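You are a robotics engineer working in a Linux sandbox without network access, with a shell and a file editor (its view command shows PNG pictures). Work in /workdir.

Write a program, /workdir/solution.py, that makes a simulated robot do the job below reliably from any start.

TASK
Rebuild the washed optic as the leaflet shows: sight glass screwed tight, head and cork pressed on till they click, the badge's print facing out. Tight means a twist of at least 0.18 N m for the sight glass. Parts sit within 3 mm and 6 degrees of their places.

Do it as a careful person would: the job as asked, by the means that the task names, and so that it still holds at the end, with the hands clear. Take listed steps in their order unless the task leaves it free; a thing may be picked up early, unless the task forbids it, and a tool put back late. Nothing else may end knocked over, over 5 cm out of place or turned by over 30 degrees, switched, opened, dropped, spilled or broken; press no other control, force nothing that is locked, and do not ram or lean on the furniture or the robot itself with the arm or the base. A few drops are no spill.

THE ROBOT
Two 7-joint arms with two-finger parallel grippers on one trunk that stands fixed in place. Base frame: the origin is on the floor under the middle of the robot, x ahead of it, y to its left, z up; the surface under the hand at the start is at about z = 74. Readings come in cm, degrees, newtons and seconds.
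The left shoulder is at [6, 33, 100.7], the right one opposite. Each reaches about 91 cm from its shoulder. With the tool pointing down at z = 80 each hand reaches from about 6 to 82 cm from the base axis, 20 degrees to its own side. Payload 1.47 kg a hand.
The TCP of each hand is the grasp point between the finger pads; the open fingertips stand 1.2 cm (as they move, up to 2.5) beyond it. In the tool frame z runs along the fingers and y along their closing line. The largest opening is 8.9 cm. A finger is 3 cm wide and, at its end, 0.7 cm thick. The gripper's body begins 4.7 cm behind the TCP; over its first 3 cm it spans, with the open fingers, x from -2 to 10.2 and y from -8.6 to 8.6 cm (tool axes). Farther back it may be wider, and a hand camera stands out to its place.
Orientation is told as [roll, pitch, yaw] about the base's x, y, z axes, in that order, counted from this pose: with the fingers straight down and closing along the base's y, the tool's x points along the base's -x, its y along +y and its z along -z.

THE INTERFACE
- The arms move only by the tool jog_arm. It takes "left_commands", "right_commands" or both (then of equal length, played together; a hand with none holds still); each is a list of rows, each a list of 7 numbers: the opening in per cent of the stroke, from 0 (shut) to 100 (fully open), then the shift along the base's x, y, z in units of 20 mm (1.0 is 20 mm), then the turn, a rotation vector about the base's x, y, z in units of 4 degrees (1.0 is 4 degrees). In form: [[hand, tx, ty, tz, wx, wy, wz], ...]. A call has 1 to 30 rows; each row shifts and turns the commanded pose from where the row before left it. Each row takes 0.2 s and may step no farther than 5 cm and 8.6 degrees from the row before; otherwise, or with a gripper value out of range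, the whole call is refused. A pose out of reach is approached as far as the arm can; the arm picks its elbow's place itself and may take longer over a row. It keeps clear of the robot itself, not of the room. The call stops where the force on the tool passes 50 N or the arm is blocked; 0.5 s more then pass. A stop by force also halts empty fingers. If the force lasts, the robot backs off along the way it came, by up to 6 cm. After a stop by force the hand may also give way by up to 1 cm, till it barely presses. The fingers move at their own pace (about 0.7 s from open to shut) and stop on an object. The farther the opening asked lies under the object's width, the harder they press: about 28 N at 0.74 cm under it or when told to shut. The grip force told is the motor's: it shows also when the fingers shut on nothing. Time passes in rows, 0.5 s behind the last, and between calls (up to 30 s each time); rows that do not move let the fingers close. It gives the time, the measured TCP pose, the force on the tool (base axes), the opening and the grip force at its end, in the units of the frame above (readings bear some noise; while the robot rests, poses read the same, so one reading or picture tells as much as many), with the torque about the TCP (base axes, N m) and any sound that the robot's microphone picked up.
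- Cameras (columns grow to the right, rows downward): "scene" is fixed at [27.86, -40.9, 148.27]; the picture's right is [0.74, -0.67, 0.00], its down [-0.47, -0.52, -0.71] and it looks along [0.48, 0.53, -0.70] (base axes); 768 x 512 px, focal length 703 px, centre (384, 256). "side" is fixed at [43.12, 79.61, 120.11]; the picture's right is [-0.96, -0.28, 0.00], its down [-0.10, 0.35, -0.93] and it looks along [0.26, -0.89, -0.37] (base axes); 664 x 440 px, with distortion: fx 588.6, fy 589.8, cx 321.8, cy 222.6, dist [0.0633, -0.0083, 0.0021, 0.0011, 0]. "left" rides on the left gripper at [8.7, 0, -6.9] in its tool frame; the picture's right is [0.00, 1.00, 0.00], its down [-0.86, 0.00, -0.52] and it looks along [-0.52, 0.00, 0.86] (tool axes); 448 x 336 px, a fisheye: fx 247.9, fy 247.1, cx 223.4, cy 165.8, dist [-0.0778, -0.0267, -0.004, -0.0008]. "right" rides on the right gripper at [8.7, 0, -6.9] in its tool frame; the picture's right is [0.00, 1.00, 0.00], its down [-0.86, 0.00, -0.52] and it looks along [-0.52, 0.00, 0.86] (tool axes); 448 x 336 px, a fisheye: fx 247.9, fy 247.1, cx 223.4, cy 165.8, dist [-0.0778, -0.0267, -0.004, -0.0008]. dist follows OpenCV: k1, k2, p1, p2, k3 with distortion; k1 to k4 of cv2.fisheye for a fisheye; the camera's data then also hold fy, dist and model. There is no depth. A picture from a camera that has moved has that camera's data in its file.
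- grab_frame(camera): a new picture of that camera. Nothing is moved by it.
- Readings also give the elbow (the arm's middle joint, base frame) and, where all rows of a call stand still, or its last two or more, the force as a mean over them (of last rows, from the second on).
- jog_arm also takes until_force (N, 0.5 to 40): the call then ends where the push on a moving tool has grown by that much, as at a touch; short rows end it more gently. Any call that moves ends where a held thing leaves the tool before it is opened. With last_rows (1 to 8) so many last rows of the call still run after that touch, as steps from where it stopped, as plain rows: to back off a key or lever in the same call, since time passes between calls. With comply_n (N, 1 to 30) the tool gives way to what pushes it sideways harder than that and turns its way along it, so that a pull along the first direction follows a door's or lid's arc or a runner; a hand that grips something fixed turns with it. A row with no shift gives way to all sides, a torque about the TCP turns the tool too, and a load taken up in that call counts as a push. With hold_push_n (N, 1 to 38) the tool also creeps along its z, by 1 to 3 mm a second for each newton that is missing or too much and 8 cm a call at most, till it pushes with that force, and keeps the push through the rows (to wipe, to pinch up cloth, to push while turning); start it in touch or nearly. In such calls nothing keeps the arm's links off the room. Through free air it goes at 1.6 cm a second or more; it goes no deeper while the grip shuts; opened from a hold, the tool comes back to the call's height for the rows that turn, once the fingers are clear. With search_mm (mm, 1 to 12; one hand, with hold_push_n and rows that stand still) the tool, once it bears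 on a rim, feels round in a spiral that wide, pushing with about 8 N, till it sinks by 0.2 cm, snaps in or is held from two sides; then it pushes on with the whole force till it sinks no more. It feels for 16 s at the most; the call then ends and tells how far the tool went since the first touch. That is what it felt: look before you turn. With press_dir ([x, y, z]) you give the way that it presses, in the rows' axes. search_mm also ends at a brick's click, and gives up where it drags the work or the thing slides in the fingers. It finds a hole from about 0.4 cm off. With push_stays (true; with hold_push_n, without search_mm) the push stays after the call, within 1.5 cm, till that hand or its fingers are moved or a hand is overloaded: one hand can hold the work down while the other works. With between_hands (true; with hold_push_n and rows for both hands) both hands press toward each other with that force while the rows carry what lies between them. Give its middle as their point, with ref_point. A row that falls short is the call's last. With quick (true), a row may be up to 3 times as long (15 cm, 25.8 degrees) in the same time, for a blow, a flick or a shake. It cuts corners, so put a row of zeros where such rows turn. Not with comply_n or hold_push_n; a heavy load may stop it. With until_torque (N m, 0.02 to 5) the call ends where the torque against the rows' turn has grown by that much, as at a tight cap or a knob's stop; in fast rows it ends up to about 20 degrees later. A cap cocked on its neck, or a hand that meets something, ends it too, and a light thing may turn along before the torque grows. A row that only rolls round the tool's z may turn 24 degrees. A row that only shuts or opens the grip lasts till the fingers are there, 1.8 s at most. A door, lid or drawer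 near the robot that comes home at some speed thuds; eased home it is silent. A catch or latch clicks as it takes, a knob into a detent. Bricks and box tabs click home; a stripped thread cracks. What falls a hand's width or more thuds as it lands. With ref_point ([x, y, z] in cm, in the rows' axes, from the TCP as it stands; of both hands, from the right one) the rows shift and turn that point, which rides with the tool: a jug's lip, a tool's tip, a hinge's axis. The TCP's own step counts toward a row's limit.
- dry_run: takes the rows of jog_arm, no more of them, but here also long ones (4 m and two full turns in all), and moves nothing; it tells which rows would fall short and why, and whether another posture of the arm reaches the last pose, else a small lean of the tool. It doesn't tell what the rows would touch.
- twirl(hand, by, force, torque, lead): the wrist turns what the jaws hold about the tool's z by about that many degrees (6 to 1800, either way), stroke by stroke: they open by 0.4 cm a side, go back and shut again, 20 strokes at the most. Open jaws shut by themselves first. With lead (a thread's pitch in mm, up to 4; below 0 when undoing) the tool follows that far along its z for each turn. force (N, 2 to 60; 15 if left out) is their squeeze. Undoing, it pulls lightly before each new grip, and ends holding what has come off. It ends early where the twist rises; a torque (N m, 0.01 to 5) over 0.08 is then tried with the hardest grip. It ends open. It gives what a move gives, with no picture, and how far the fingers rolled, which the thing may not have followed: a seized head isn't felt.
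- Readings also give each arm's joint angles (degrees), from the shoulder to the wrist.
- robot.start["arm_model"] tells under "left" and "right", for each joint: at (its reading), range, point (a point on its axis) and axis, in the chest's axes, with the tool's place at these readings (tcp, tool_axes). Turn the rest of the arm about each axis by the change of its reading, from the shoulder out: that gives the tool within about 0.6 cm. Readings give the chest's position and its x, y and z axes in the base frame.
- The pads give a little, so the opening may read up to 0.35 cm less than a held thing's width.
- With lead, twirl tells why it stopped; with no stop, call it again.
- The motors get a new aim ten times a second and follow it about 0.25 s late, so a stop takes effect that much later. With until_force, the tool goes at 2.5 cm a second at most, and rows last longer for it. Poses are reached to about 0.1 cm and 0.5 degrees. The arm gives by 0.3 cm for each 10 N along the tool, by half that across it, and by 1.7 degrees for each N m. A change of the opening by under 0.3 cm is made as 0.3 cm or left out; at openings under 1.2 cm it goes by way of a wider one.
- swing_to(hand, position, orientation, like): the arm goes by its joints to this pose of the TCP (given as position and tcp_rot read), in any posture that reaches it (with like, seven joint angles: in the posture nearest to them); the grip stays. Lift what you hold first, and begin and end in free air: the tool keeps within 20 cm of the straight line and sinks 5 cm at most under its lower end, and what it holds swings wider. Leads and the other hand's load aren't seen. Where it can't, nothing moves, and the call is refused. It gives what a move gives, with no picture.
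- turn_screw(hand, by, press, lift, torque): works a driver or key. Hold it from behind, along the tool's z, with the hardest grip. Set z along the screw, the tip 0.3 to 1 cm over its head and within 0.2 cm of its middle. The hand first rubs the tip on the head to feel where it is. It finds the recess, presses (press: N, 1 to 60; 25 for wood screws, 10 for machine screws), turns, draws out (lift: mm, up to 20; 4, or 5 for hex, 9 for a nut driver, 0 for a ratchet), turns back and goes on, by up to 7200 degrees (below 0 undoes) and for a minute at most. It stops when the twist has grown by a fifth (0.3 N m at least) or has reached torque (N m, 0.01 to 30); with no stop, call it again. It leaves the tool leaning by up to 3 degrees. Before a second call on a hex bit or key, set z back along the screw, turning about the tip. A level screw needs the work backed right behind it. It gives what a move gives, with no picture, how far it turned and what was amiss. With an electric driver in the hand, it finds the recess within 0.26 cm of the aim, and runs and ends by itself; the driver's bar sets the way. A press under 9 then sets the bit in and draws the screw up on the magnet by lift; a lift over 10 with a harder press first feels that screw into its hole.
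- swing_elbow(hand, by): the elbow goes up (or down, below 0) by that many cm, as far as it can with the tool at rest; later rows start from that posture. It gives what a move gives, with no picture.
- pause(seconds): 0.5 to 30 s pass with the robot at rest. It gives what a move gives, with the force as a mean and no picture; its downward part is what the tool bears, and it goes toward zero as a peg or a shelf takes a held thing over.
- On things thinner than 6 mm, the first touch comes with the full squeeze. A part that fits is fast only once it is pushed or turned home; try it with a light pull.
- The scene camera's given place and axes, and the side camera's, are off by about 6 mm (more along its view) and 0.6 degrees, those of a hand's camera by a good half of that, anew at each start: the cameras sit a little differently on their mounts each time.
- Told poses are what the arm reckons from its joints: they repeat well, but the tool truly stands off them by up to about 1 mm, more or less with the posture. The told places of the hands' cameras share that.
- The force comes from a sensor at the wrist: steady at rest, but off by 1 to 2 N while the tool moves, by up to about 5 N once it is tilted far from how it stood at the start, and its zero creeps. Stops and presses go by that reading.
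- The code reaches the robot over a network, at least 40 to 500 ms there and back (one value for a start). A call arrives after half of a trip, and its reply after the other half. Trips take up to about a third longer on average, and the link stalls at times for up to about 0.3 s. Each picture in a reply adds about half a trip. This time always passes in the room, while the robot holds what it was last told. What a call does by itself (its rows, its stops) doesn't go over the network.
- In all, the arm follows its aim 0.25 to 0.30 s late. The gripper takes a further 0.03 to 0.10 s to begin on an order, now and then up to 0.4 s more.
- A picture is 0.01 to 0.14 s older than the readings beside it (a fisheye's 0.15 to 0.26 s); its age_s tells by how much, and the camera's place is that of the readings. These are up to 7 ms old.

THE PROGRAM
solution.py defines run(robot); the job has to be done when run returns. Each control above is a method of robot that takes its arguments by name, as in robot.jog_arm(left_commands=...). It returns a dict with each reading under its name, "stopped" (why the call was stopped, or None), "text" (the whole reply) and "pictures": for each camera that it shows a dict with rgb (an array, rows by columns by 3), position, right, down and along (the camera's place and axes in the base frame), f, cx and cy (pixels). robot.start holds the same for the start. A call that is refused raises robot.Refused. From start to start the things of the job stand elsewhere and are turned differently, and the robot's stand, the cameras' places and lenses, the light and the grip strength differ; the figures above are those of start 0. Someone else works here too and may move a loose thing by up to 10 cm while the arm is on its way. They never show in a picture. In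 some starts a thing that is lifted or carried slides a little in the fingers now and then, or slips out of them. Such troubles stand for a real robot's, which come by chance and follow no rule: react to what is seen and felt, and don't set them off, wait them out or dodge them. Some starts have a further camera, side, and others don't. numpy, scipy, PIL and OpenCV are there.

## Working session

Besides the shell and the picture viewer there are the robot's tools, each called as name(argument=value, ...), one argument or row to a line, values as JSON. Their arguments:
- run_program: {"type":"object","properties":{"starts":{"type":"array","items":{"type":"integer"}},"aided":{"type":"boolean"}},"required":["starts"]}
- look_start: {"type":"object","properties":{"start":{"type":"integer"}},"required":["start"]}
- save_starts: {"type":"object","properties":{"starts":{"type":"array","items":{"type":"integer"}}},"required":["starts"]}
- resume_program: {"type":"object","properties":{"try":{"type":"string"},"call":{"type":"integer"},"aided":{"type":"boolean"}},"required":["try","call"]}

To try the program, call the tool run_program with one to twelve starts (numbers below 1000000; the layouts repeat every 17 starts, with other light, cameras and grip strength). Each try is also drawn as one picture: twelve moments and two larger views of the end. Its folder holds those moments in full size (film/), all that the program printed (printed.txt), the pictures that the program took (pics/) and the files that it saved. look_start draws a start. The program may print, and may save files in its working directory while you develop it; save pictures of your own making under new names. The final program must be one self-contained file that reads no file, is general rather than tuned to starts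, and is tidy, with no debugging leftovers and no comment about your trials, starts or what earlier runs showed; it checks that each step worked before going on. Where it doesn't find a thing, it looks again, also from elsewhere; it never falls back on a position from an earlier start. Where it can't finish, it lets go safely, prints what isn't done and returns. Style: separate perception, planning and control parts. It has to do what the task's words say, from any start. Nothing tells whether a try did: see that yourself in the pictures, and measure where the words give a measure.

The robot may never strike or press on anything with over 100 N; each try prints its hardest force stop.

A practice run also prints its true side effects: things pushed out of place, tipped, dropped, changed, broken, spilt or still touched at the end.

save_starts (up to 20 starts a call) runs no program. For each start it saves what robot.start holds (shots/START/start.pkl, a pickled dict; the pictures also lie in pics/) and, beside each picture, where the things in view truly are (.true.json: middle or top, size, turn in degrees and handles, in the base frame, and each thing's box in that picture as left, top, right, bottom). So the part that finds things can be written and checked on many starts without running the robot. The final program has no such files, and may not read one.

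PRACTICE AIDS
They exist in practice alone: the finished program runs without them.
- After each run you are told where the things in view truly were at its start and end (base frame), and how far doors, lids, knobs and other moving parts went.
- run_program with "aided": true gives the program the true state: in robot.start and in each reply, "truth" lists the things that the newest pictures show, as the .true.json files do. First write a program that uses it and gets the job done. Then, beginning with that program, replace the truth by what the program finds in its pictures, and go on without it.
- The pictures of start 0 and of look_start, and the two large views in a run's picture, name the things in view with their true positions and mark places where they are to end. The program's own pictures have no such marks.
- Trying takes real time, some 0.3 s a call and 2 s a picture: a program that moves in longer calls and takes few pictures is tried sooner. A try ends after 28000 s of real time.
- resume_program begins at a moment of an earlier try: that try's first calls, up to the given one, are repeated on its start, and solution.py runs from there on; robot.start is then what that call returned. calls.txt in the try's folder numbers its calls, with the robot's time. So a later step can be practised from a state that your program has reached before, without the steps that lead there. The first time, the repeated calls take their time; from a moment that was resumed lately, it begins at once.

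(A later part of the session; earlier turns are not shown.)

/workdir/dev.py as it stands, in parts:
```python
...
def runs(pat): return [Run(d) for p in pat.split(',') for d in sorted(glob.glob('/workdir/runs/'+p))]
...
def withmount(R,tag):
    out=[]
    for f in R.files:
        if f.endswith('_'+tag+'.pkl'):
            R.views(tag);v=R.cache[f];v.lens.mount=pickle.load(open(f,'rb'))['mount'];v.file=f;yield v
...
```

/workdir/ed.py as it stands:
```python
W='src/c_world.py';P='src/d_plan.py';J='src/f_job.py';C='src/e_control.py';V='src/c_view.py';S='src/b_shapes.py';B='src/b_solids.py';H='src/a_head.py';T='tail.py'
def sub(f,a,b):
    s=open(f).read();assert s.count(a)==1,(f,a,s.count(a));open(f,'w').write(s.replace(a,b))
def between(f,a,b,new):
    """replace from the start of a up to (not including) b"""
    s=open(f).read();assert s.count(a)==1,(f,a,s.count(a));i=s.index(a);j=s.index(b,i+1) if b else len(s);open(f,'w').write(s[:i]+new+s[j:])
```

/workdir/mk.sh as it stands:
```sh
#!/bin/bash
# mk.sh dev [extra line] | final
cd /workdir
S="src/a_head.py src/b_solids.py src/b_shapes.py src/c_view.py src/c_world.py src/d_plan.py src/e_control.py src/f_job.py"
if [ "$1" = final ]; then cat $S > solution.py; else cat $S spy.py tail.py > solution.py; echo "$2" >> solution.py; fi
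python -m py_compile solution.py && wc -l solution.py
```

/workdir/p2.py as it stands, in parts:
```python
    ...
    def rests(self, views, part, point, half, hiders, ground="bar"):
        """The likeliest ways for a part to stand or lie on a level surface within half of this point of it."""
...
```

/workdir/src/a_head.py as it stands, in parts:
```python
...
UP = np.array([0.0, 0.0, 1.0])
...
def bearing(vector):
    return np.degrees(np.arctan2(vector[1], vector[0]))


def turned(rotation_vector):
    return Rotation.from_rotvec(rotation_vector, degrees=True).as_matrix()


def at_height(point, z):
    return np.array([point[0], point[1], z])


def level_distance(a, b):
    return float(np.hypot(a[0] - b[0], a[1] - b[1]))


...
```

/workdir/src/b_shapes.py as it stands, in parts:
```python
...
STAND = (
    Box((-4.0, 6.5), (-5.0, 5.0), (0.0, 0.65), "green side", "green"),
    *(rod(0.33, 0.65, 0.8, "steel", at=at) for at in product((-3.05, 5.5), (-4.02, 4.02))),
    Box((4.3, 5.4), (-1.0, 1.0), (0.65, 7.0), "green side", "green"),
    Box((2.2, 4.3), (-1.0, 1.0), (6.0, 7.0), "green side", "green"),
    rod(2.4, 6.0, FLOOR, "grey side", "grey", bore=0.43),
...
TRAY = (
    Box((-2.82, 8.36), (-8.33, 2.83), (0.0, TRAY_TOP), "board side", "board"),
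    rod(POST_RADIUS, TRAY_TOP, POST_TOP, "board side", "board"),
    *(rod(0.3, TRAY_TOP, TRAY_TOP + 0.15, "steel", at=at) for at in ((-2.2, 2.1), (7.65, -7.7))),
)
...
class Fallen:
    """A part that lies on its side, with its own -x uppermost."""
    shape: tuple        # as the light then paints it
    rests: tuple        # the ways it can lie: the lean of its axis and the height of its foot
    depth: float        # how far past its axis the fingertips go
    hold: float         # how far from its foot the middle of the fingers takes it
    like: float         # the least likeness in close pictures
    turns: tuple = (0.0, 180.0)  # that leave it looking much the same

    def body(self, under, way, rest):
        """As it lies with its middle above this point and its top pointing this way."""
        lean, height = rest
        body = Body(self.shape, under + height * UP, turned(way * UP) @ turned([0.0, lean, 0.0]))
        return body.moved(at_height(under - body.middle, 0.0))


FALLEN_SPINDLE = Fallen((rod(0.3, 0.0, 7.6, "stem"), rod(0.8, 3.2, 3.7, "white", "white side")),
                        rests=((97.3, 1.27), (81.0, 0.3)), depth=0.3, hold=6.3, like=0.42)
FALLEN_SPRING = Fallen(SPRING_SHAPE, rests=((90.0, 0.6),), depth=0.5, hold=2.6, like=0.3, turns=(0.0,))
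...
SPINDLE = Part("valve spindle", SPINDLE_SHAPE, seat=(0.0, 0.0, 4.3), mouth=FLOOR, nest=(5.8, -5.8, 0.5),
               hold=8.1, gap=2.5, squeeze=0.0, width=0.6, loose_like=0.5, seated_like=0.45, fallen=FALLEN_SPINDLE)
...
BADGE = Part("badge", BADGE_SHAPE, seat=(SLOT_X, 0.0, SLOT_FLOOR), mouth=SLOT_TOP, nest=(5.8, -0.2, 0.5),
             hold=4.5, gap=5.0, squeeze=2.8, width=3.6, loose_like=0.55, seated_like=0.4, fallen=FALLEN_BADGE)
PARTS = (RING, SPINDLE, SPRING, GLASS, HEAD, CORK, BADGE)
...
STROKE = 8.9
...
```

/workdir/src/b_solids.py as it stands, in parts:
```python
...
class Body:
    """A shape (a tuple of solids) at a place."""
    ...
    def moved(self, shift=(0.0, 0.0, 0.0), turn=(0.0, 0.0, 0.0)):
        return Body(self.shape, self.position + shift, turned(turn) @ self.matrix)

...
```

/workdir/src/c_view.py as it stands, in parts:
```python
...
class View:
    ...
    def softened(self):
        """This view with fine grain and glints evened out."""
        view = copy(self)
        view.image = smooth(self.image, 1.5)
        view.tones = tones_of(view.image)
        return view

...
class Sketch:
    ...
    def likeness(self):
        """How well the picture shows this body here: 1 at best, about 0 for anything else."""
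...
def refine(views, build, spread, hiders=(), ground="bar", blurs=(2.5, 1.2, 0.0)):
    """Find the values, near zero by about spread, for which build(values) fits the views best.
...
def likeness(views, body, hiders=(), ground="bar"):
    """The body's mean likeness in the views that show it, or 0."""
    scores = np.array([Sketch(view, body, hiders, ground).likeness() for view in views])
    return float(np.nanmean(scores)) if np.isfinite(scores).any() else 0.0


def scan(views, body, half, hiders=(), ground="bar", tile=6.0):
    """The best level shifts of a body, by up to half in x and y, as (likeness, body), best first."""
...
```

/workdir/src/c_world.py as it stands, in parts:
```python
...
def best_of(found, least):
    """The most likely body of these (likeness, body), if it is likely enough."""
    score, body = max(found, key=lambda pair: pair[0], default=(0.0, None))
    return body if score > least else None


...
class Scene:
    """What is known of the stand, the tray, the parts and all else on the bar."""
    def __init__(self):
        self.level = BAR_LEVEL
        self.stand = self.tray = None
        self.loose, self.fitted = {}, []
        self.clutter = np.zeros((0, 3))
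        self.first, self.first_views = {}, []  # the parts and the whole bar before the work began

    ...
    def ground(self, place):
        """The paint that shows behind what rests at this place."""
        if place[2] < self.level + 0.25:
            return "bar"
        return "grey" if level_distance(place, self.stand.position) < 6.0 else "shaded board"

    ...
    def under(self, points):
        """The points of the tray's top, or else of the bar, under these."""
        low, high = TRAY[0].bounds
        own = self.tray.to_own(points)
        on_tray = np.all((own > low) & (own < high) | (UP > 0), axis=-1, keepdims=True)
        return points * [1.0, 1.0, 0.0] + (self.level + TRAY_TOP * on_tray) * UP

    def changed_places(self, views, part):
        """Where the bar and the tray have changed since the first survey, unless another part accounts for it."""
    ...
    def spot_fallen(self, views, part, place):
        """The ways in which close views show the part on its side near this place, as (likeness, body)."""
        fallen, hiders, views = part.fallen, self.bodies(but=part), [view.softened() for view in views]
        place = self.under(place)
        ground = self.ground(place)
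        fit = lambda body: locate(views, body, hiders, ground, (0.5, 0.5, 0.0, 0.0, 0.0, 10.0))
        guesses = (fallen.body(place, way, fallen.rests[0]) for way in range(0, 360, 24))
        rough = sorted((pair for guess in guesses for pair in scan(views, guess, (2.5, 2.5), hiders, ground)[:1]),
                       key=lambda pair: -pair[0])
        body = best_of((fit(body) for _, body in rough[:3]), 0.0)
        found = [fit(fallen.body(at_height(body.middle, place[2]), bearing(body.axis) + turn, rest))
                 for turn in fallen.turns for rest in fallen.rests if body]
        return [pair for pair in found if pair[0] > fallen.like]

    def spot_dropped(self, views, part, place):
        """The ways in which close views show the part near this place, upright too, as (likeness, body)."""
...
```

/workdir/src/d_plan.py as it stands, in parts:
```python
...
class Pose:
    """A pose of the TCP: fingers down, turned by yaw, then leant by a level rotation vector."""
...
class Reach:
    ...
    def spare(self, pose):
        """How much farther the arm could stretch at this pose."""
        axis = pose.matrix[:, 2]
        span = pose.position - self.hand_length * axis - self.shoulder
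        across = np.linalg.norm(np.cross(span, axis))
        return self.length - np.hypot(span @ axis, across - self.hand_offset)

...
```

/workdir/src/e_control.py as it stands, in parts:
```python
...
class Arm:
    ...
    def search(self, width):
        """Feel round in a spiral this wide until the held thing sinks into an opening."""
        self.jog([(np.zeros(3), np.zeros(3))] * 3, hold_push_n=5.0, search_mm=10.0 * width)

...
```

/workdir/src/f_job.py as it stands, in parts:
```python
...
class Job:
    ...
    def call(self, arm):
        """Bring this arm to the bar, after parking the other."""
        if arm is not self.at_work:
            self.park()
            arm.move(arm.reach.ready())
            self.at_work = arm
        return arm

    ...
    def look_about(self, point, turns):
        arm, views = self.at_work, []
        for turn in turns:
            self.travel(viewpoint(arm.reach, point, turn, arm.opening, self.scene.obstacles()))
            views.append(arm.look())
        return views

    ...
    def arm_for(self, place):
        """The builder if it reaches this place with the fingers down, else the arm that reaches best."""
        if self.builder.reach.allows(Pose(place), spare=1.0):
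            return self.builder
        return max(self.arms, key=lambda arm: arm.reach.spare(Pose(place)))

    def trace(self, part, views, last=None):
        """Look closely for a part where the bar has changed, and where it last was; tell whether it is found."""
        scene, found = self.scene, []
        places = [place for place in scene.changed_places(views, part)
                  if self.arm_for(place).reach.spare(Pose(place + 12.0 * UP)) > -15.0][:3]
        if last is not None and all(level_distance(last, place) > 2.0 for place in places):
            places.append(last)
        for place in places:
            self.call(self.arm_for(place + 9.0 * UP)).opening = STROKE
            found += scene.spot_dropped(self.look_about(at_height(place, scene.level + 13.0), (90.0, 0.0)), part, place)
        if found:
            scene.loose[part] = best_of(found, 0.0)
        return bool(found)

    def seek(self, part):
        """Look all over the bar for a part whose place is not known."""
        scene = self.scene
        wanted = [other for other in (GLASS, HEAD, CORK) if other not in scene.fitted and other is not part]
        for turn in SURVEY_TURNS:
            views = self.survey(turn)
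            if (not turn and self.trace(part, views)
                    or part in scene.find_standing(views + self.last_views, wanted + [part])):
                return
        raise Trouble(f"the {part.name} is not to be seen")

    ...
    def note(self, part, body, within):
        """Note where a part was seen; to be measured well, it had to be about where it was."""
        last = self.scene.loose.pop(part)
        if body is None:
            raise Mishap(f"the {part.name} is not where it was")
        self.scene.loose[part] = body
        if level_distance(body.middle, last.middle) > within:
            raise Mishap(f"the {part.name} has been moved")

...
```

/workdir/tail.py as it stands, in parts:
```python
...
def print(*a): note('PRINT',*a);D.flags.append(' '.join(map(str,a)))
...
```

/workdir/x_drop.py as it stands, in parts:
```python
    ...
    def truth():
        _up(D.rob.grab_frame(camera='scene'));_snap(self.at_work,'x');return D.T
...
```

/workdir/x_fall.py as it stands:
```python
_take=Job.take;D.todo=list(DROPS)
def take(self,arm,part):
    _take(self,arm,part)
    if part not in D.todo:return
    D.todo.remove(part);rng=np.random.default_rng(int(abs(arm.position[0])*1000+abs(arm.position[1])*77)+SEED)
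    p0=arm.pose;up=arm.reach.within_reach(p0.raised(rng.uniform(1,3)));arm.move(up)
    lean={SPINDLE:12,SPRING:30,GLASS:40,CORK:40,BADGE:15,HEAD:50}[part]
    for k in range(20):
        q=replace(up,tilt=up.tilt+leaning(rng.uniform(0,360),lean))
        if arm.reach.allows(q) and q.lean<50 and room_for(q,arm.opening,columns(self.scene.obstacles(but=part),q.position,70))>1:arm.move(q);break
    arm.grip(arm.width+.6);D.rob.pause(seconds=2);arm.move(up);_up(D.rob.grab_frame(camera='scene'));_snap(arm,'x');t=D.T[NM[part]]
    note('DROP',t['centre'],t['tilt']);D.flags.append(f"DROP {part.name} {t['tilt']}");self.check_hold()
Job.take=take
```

```bash
cd /workdir && cat > t16.py <<'E'
from dev import *
for R in runs('049_*'):
    vs=list(withmount(R,'spindle_trace'));ms=list(withmount(R,'spindle_measure'))[2:]
    sets=[vs[i:i+2] for i in range(0,len(vs),2)]+[ms[i:i+3] for i in range(0,len(ms),3)]
    s=Scene();s.stand=Body(STAND,R.C);s.tray=Body(TRAY,R.post);hid=[s.stand,s.tray];done=0
    for views in sets:
        t=views[-1].truth.get('valve spindle')
        if not t or level_distance(t['centre'],views[-1].pose.position)>3:continue
        views=[v.softened() for v in views];F=SPINDLE.fallen;place=s.under(np.array(t['centre'])+[.4,.3,0]);g=s.ground(place);t0=time.time()
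        def mk(m,way,lean):
            b=Body(F.shape,np.zeros(3),turned(way*UP)@turned([0,lean,0]));return b.moved(m-b.middle)
        def fit(b):
            bb=lambda x:mk(b.middle+x[:3],bearing(b.axis)+x[3],b.lean+x[4])
            x=refine(views,lambda x:(bb(x),None),(.5,.5,.5,10,15),hid,g);return likeness(views,bb(x),hid,g),bb(x)
        gs=[F.body(place,w,F.rests[0]) for w in range(0,360,24)]
        ro=sorted((p for b in gs for p in scan(views,b,(2.5,2.5),hid,g)[:1]),key=lambda p:-p[0])
        fs=[fit(b) for _,b in ro[:3]];b=best_of(fs,0)
        f2=[fit(b),fit(mk(b.middle,bearing(b.axis)+180,180-b.lean))]
        print(R.start,len(views),t['centre'],t['tilt'],[(round(a,2),round(bearing(b.axis)),round(b.lean),(b.middle-t['centre']).round(2).tolist()) for a,b in f2],round(time.time()-t0))
        done+=1
        if done>5:break
E
python t16.py
```

```text
11 2 [55.6, 16.6, 76.7] 131 [(0.46, 131, 110, [-0.07, -0.1, 0.22]), (0.43, -50, 69, [0.15, -0.29, 0.22])] 4
11 2 [55.6, 16.6, 76.7] 131 [(0.43, -50, 72, [0.23, -0.31, 0.19]), (0.45, 131, 106, [0.02, -0.09, 0.16])] 4
11 3 [55.6, 16.6, 76.7] 131 [(0.37, 145, 99, [-0.08, -0.2, 0.33]), (0.36, -35, 75, [0.14, -0.29, 0.2])] 5
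2 2 [60.5, 16.1, 77.0] 97 [(0.7, 146, 95, [0.24, -0.01, -0.04]), (0.65, -31, 92, [0.45, -0.15, -0.02])] 3
5 2 [57.3, 12.8, 76.9] 106 [(0.66, -172, 104, [0.14, -0.02, 0.26]), (0.63, 8, 76, [0.44, 0.03, 0.39])] 3
5 2 [56.2, 9.3, 74.8] 97 [(0.52, 165, 94, [0.17, -0.03, 0.07]), (0.49, -14, 88, [0.48, -0.11, 0.09])] 3
5 3 [57.3, 12.8, 76.9] 106 [(0.64, -172, 105, [0.18, -0.03, 0.12]), (0.6, 7, 74, [0.48, 0.0, 0.25])] 5
5 3 [57.1, 13.5, 76.9] 107 [(0.56, -160, 103, [0.16, -0.0, 0.01]), (0.51, 20, 78, [0.46, 0.11, 0.09])] 5
5 3 [57.1, 13.5, 76.9] 107 [(0.56, -157, 102, [0.12, 0.07, 0.03]), (0.52, 23, 79, [0.4, 0.2, 0.15])] 5
5 3 [56.2, 9.3, 74.8] 97 [(0.5, 164, 100, [0.21, -0.04, -0.01]), (0.47, -16, 81, [0.53, -0.14, 0.05])] 5
```

```bash
cd /workdir && cat > e1.py <<'E'
from ed import *
sub(S,"""    turns: tuple = (0.0, 180.0)  # that leave it looking much the same
""","""    turns: tuple = (0.0, 180.0)                     # that leave it looking much the same
    spread: tuple = (0.5, 0.5, 0.0, 0.0, 0.0, 10.0)  # of its shifts and turns from a rest
""")
sub(S,"""rests=((97.3, 1.27), (81.0, 0.3)), depth=0.3, hold=6.3, like=0.42)""",
"""rests=((97.3, 1.27), (81.0, 0.3)), depth=0.35, hold=6.3, like=0.48,
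                        spread=(0.5, 0.5, 0.5, 10.0, 10.0, 10.0))""")
sub(W,"ground, (0.5, 0.5, 0.0, 0.0, 0.0, 10.0))","ground, fallen.spread)")
between(J,"    def trace(self","    def seek(",'''    def trace(self, part, views, last):
        """Look closely for a part where the bar has changed near its last place; tell whether it is found."""
        scene, found = self.scene, []
        places = [place for place in scene.changed_places(views, part) if level_distance(place, last) < 20.0][:3]
        if all(level_distance(last, place) > 2.0 for place in places):
            places.append(last)
        for place in places:
            point = at_height(place, scene.level + 13.0)
            if self.arm_for(point).reach.spare(Pose(point)) > -8.0:
                self.call(self.arm_for(point)).opening = STROKE
                found += scene.spot_dropped(self.look_about(point, (90.0, 0.0)), part, place)
        if found:
            scene.loose[part] = best_of(found, 0.0)
        return bool(found)

''')
sub(J,"""            if (not turn and self.trace(part, views)
""","""            if (not turn and part in scene.last and self.trace(part, views, scene.last[part])
""")
sub(J,"""        last = self.scene.loose.pop(part)
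""","""        last = self.scene.loose.pop(part)
        self.scene.last[part] = last.middle
""")
sub(W,"""        self.loose, self.fitted = {}, []
""","""        self.loose, self.last, self.fitted = {}, {}, []
""")
E
python e1.py && ./mk.sh dev "DROPS=[SPINDLE,CORK];SEED=0
$(cat x_fall.py)"
```

```text
1856 solution.py
```

run_program(
  starts=[2,5],
  aided=true,
)

```text
start 2: the program ran to its end; ended at 550 s after 322 calls; force stops 0; side effects: none; picture: runs/050_start2/film.png
truly, at the start (base frame, cm): sealing ring middle [59.3, 20.7, 77.2], turned 83.0 degrees; valve spindle middle [64.5, 15.0, 78.3], turned 90.0 degrees; coil spring middle [58.7, 15.0, 77.7], turned 90.0 degrees; measure badge middle [64.5, 20.6, 76.2], turned -90.0 degrees; sight glass middle [47.0, -1.8, 76.1], turned -75.0 degrees; optic head middle [59.3, -10.9, 76.2], turned -157.0 degrees; cork sleeve middle [58.6, -5.2, 75.2], turned 92.0 degrees; tasting glass middle [53.0, -25.5, 77.5], turned 90.0 degrees; tasting glass middle [61.8, -25.5, 77.5], turned 90.0 degrees; tasting glass middle [70.6, -25.5, 77.5], turned 90.0 degrees; red miniature middle [70.5, -34.0, 79.3], turned -90.0 degrees; thumb nut middle [57.0, 50.0, 91.2], turned -90.0 degrees
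truly, at the end (base frame, cm): sealing ring middle [56.5, 3.1, 81.8], turned -83.0 degrees; valve spindle middle [60.7, 10.8, 74.8], turned -118.0 degrees; coil spring middle [58.7, 15.0, 77.7], turned 90.0 degrees; measure badge middle [64.5, 20.6, 76.2], turned -90.0 degrees; sight glass middle [47.0, -1.8, 76.1], turned -75.0 degrees; optic head middle [59.3, -10.9, 76.2], turned -157.0 degrees; cork sleeve middle [58.6, -5.2, 75.2], turned 92.0 degrees; thumb nut middle [57.0, 50.0, 91.2], turned -90.0 degrees; thumb nut middle [57.0, 60.0, 91.2], turned -90.0 degrees; top cover middle [57.0, 55.0, 90.5], turned -90.0 degrees; steel barrel middle [57.0, 55.0, 83.7], turned -90.0 degrees; piston middle [57.0, 55.0, 87.6], turned -90.0 degrees; valve cage middle [57.0, 55.0, 78.7], turned -90.0 degrees; flight board middle [56.0, -50.0, 75.1], turned -90.0 degrees
550s taps {} ['DROP valve spindle 97', 'Once more: the valve spindle is not in the fingers.', 'Once more: something is in the way to the valve spindle.', 'Once more: something is in the way to the valve spindle.', 'Once more: something is in the way to the valve spindle.', 'Once more: something is in the way to the valve spindle.', 'Once more: something is in the way to the valve spindle.', 'Once more: something is in the way to the valve spindle.', 'Once more: something is in the way to the valve spindle.', 'Once more: something is in the way to the valve spindle.', 'Once more: something is in the way to the valve spindle.', 'Stopped: the valve spindle could not be fitted. Not fitted: valve spindle, spring, sight glass, head, cork, badge.']

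start 5: the program ran to its end; ended at 475 s after 233 calls; force stops 0; side effects: none; picture: runs/050_start5/film.png
truly, at the start (base frame, cm): sealing ring middle [60.7, 21.1, 77.0], turned 96.0 degrees; valve spindle middle [64.5, 15.0, 78.3], turned 90.0 degrees; coil spring middle [58.7, 15.0, 77.7], turned 90.0 degrees; measure badge middle [64.5, 20.6, 76.2], turned -90.0 degrees; sight glass middle [45.6, 3.5, 76.1], turned 42.0 degrees; optic head middle [47.4, -7.4, 76.2], turned -39.0 degrees; cork sleeve middle [55.9, -10.8, 75.2], turned 59.0 degrees; tasting glass middle [53.0, -25.5, 77.5], turned 90.0 degrees; tasting glass middle [61.8, -25.5, 77.5], turned 90.0 degrees; thumb nut middle [57.0, 50.0, 91.2], turned -90.0 degrees; tasting glass middle [70.6, -25.5, 77.5], turned 90.0 degrees; top cover middle [57.0, 55.0, 90.5], turned -90.0 degrees; red miniature middle [70.5, -34.0, 79.3], turned -90.0 degrees; steel barrel middle [57.0, 55.0, 83.7], turned -90.0 degrees; piston middle [57.0, 55.0, 87.6], turned -90.0 degrees; thumb nut middle [57.0, 60.0, 91.2], turned -90.0 degrees
truly, at the end (base frame, cm): sealing ring middle [56.4, 3.0, 81.8], turned 93.0 degrees; valve spindle middle [70.1, 14.9, 74.8], turned 153.0 degrees; coil spring middle [58.7, 15.0, 77.7], turned 90.0 degrees; measure badge middle [64.5, 20.6, 76.2], turned -90.0 degrees; sight glass middle [45.6, 3.5, 76.1], turned 42.0 degrees; optic head middle [47.4, -7.4, 76.2], turned -39.0 degrees; cork sleeve middle [55.9, -10.8, 75.2], turned 59.0 degrees; thumb nut middle [57.0, 50.0, 91.2], turned -90.0 degrees; thumb nut middle [57.0, 60.0, 91.2], turned -90.0 degrees; top cover middle [57.0, 55.0, 90.5], turned -90.0 degrees; steel barrel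 middle [57.0, 55.0, 83.7], turned -90.0 degrees; piston middle [57.0, 55.0, 87.6], turned -90.0 degrees; valve cage middle [57.0, 55.0, 78.7], turned -90.0 degrees; flight board middle [56.0, -50.0, 75.1], turned -90.0 degrees
475s taps {} ['DROP valve spindle 97', 'Once more: the valve spindle is not in the fingers.', 'Once more: the valve spindle is not where it was.', 'Stopped: the valve spindle is not to be seen. Not fitted: valve spindle, spring, sight glass, head, cork, badge.']
```

```bash
cd /workdir && grep -l "not in the fingers\|left the fingers" runs/0[2-4]*/log.txt runs/0[2-4]*/printed.txt 2>/dev/null | xargs grep -L DROP | while read f; do d=$(dirname $f); echo "$d: $(grep -h 'Once more\|Stopped\|rebuilt' $f | head -5 | cut -c1-110 | tr '\n' '|' | cut -c1-260)"; done | sort -u -k1,1 | head -30; sed -n '/DROP/,$p' runs/050_start5/log.txt | cut -c1-170 | head -20
```

```text
runs/022_start10: 190 PRINT Once more: the valve spindle is not in the fingers.|216 PRINT Once more: the valve spindle has been moved.|223 PRINT Once more: the valve spindle is not where it was.|316 PRINT Stopped: the valve spindle is not to be seen. Not fitted: valve spindle, 
runs/022_start11: 178 PRINT Once more: the sealing ring is not in the fingers.|216 PRINT Once more: the sealing ring is not in the fingers.|234 PRINT Once more: the sealing ring is not where it was.|331 PRINT Stopped: the sealing ring is not to be seen. Not fitted: sealing ring
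runs/023_start8: 443 PRINT Once more: the cork is not in the fingers.|456 PRINT Once more: the cork has been moved.|598 PRINT The optic is rebuilt.|
runs/024_start19: 147 PRINT Once more: the sealing ring is not in the fingers.|569 PRINT The optic is rebuilt.|
runs/024_start24: 622 PRINT Once more: the cork is not in the fingers.|640 PRINT Once more: the cork is not where it was.|864 PRINT The optic is rebuilt.|
runs/024_start26: 152 PRINT Once more: the sealing ring is not in the fingers.|623 PRINT Once more: the cork has been moved.|640 PRINT Once more: the cork has been moved.|785 PRINT The optic is rebuilt.|
runs/027_start11: 374 PRINT The optic is rebuilt.|
runs/027_start19: 636 PRINT Stopped: the sealing ring is not to be seen. Not fitted: sealing ring, valve spindle, spring, sight |
runs/027_start26: 732 PRINT The optic is rebuilt.|
runs/028_start38: 450 PRINT Once more: the head is not in the fingers.|468 PRINT Once more: the head has been moved.|706 PRINT The optic is rebuilt.|
runs/028_start40: 310 PRINT Once more: the sight glass is not in the fingers.|326 PRINT Once more: the sight glass has been moved.|759 PRINT The optic is rebuilt.|
runs/028_start42: 403 PRINT Once more: the head is not in the fingers.|416 PRINT Once more: the head has been moved.|587 PRINT The optic is rebuilt.|
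runs/033_start49: 147 PRINT Once more: the sealing ring is not in the fingers.|729 PRINT The optic is rebuilt.|
runs/042_start28: 256 PRINT Once more: the sight glass is not in the fingers.|271 PRINT Once more: the sight glass has been moved.|600 PRINT The optic is rebuilt.|
runs/042_start30: 766 PRINT Once more: a part has left the fingers.|978 PRINT The optic is rebuilt.|
runs/042_start33: 399 PRINT Once more: the sight glass is not in the fingers.|416 PRINT Once more: the sight glass has been moved.|749 PRINT Once more: a part has left the fingers.|767 PRINT Once more: the cork is not where it was.|836 PRINT Once more: the cork has been moved.|
runs/043_start53: Once more: the sight glass is not in the fingers.|Once more: the sight glass has been moved.|The optic is rebuilt.|
runs/043_start54: Once more: the cork is not in the fingers.|Once more: the cork has been moved.|The optic is rebuilt.|
runs/043_start61: Once more: a part has left the fingers.|Once more: the sealing ring is not where it was.|Once more: the sealing ring is not where it was.|Once more: the sealing ring is not where it was.|Once more: the sealing ring has been moved.|
198 DROP [70.1, 14.9, 74.8] 97
198 PRINT Once more: the valve spindle is not in the fingers.
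236   changed [61. 23.] [71. 16.] [66. 16.] [67. 20.] true [70.1, 14.9, 74.8]
249   spot 2.5 None None
249   fallen [60.8 22.8] [] None
268   spot 2.5 None None
268   fallen [70.8 15.6] [] None
284   spot 2.5 None None
284   fallen [65.6 15.6] [] None
301   spot 2.0 None None
301   spot 12.0 None None
301 PRINT Once more: the valve spindle is not where it was.
339   changed [62. 20.] [71. 15.] [66. 16.] true [70.1, 14.9, 74.8]
352   spot 2.5 None None
352   fallen [61.6 20. ] [] None
370   spot 2.5 None None
370   fallen [70.8 15.2] [] None
386   spot 2.5 None None
386   fallen [65.6 15.6] [] None
449 PRINT Stopped: the valve spindle is not to be seen. Not fitted: valve spindle, spring, sight glass, head, cork, badge.
```

```bash
cd /workdir && ./mk.sh dev "DROPS=[GLASS,CORK,BADGE];SEED=0
$(cat x_fall.py)"
```

```text
1856 solution.py
```

run_program(
  starts=[2,5,11],
  aided=true,
)

```text
start 2: the program ran to its end; ended at 959 s after 537 calls; force stops 0; side effects: none; picture: runs/051_start2/film.png
truly, at the start (base frame, cm): sealing ring middle [59.3, 20.7, 77.2], turned 83.0 degrees; valve spindle middle [64.5, 15.0, 78.3], turned 90.0 degrees; coil spring middle [58.7, 15.0, 77.7], turned 90.0 degrees; measure badge middle [64.5, 20.6, 76.2], turned -90.0 degrees; sight glass middle [47.0, -1.8, 76.1], turned -75.0 degrees; optic head middle [59.3, -10.9, 76.2], turned -157.0 degrees; cork sleeve middle [58.6, -5.2, 75.2], turned 92.0 degrees; tasting glass middle [53.0, -25.5, 77.5], turned 90.0 degrees; tasting glass middle [61.8, -25.5, 77.5], turned 90.0 degrees; tasting glass middle [70.6, -25.5, 77.5], turned 90.0 degrees; red miniature middle [70.5, -34.0, 79.3], turned -90.0 degrees; thumb nut middle [57.0, 50.0, 91.2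], turned -90.0 degrees
truly, at the end (base frame, cm): sealing ring middle [56.4, 3.1, 81.8], turned -87.0 degrees; valve spindle middle [56.5, 3.0, 82.1], turned 90.0 degrees; coil spring middle [56.4, 3.0, 83.5], turned 90.0 degrees; measure badge middle [51.9, 3.1, 81.7], turned -90.0 degrees; sight glass middle [56.5, 3.0, 84.1], turned -135.0 degrees; optic head middle [56.5, 3.0, 87.7], turned 107.0 degrees; cork sleeve middle [56.5, 3.0, 88.4], turned -14.0 degrees; thumb nut middle [57.0, 50.0, 91.2], turned -90.0 degrees; thumb nut middle [57.0, 60.0, 91.2], turned -90.0 degrees; top cover middle [57.0, 55.0, 90.5], turned -90.0 degrees; steel barrel middle [57.0, 55.0, 83.7], turned -90.0 degrees; piston middle [57.0, 55.0, 87.6], turned -90.0 degrees; valve cage middle [57.0, 55.0, 78.7], turned -90.0 degrees; flight board middle [56.0, -50.0, 75.1], turned -90.0 degrees
959s taps {'badge': 1} ['DROP sight glass 95', 'Once more: the sight glass is not in the fingers.', 'DROP cork 0', 'Once more: the cork is not in the fingers.', 'DROP badge 90', 'Once more: the badge is not in the fingers.', 'The optic is rebuilt.']

start 5: the program ran to its end; ended at 1028 s after 532 calls; force stops 0; side effects: none; picture: runs/051_start5/film.png
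truly, at the start (base frame, cm): sealing ring middle [60.7, 21.1, 77.0], turned 96.0 degrees; valve spindle middle [64.5, 15.0, 78.3], turned 90.0 degrees; coil spring middle [58.7, 15.0, 77.7], turned 90.0 degrees; measure badge middle [64.5, 20.6, 76.2], turned -90.0 degrees; sight glass middle [45.6, 3.5, 76.1], turned 42.0 degrees; optic head middle [47.4, -7.4, 76.2], turned -39.0 degrees; cork sleeve middle [55.9, -10.8, 75.2], turned 59.0 degrees; tasting glass middle [53.0, -25.5, 77.5], turned 90.0 degrees; tasting glass middle [61.8, -25.5, 77.5], turned 90.0 degrees; thumb nut middle [57.0, 50.0, 91.2], turned -90.0 degrees; tasting glass middle [70.6, -25.5, 77.5], turned 90.0 degrees; top cover middle [57.0, 55.0, 90.5], turned -90.0 degrees; red miniature middle [70.5, -34.0, 79.3], turned -90.0 degrees; steel barrel middle [57.0, 55.0, 83.7], turned -90.0 degrees; piston middle [57.0, 55.0, 87.6], turned -90.0 degrees; thumb nut middle [57.0, 60.0, 91.2], turned -90.0 degrees
truly, at the end (base frame, cm): sealing ring middle [56.5, 3.0, 81.8], turned 87.0 degrees; valve spindle middle [56.5, 3.0, 82.1], turned 89.0 degrees; coil spring middle [56.5, 2.9, 83.5], turned 90.0 degrees; measure badge middle [49.0, 2.5, 74.1], turned -25.0 degrees; sight glass middle [56.5, 3.0, 84.1], turned 35.0 degrees; optic head middle [56.5, 3.0, 87.7], turned -39.0 degrees; cork sleeve middle [56.5, 3.0, 88.4], turned 41.0 degrees; thumb nut middle [57.0, 50.0, 91.2], turned -90.0 degrees; thumb nut middle [57.0, 60.0, 91.2], turned -90.0 degrees; top cover middle [57.0, 55.0, 90.5], turned -90.0 degrees; steel barrel middle [57.0, 55.0, 83.7], turned -90.0 degrees; piston middle [57.0, 55.0, 87.6], turned -90.0 degrees; valve cage middle [57.0, 55.0, 78.7], turned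 -90.0 degrees; flight board middle [56.0, -50.0, 75.1], turned -90.0 degrees
1028s taps {'cork': 1, 'badge': 3} ['DROP sight glass 0', 'Once more: the sight glass is not in the fingers.', 'DROP cork 0', 'Once more: the cork is not in the fingers.', 'DROP badge 90', 'Once more: the badge is not in the fingers.', 'search', 'search', 'search', 'Once more: the badge is not in the fingers.', 'The optic is rebuilt.']

start 11: the program ran to its end; ended at 1313 s after 666 calls; force stops 0; side effects: none; picture: runs/051_start11/film.png
truly, at the start (base frame, cm): sealing ring middle [58.7, 20.8, 77.2], turned 90.0 degrees; valve spindle middle [64.5, 15.0, 78.3], turned 90.0 degrees; coil spring middle [58.7, 15.0, 77.7], turned 90.0 degrees; measure badge middle [64.5, 20.6, 76.2], turned -90.0 degrees; sight glass middle [73.6, 0.9, 76.1], turned -109.0 degrees; optic head middle [74.3, 19.9, 76.2], turned -13.0 degrees; cork sleeve middle [53.2, -10.8, 75.2], turned -93.0 degrees; thumb nut middle [57.0, 50.0, 91.2], turned -90.0 degrees; top cover middle [57.0, 55.0, 90.5], turned -90.0 degrees; tasting glass middle [53.0, -25.5, 77.5], turned 90.0 degrees; steel barrel middle [57.0, 55.0, 83.7], turned -90.0 degrees; piston middle [57.0, 55.0, 87.6], turned -90.0 degrees; thumb nut middle [57.0, 60.0, 91.2], turned -90.0 degrees; tasting glass middle [61.8, -25.5, 77.5], turned 90.0 degrees
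truly, at the end (base frame, cm): sealing ring middle [56.5, 3.0, 81.8], turned 85.0 degrees; valve spindle middle [56.5, 3.0, 82.1], turned 90.0 degrees; coil spring middle [56.5, 3.0, 83.5], turned 90.0 degrees; measure badge middle [51.9, 3.0, 81.7], turned -90.0 degrees; sight glass middle [56.5, 3.0, 84.1], turned 158.0 degrees; optic head middle [56.5, 3.0, 87.7], turned -18.0 degrees; cork sleeve middle [56.5, 3.0, 88.4], turned 160.0 degrees; thumb nut middle [57.0, 50.0, 91.2], turned -90.0 degrees; thumb nut middle [57.0, 60.0, 91.2], turned -90.0 degrees; top cover middle [57.0, 55.0, 90.5], turned -90.0 degrees; steel barrel middle [57.0, 55.0, 83.7], turned -90.0 degrees; piston middle [57.0, 55.0, 87.6], turned -90.0 degrees; valve cage middle [57.0, 55.0, 78.7], turned -90.0 degrees; flight board middle [56.0, -50.0, 75.1], turned -90.0 degrees
1313s taps {'cork': 1, 'badge': 1} ['DROP sight glass 95', 'Once more: the sight glass is not in the fingers.', 'SLID sight glass [ 2.   -0.26  1.87]', 'DROP cork 93', 'Once more: the cork is not in the fingers.', 'SLID cork [-0.78  0.    1.32]', 'DROP badge 90', 'Once more: the badge is not in the fingers.', 'SLID badge [-1.67 -0.    1.82]', 'The optic is rebuilt.']
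```

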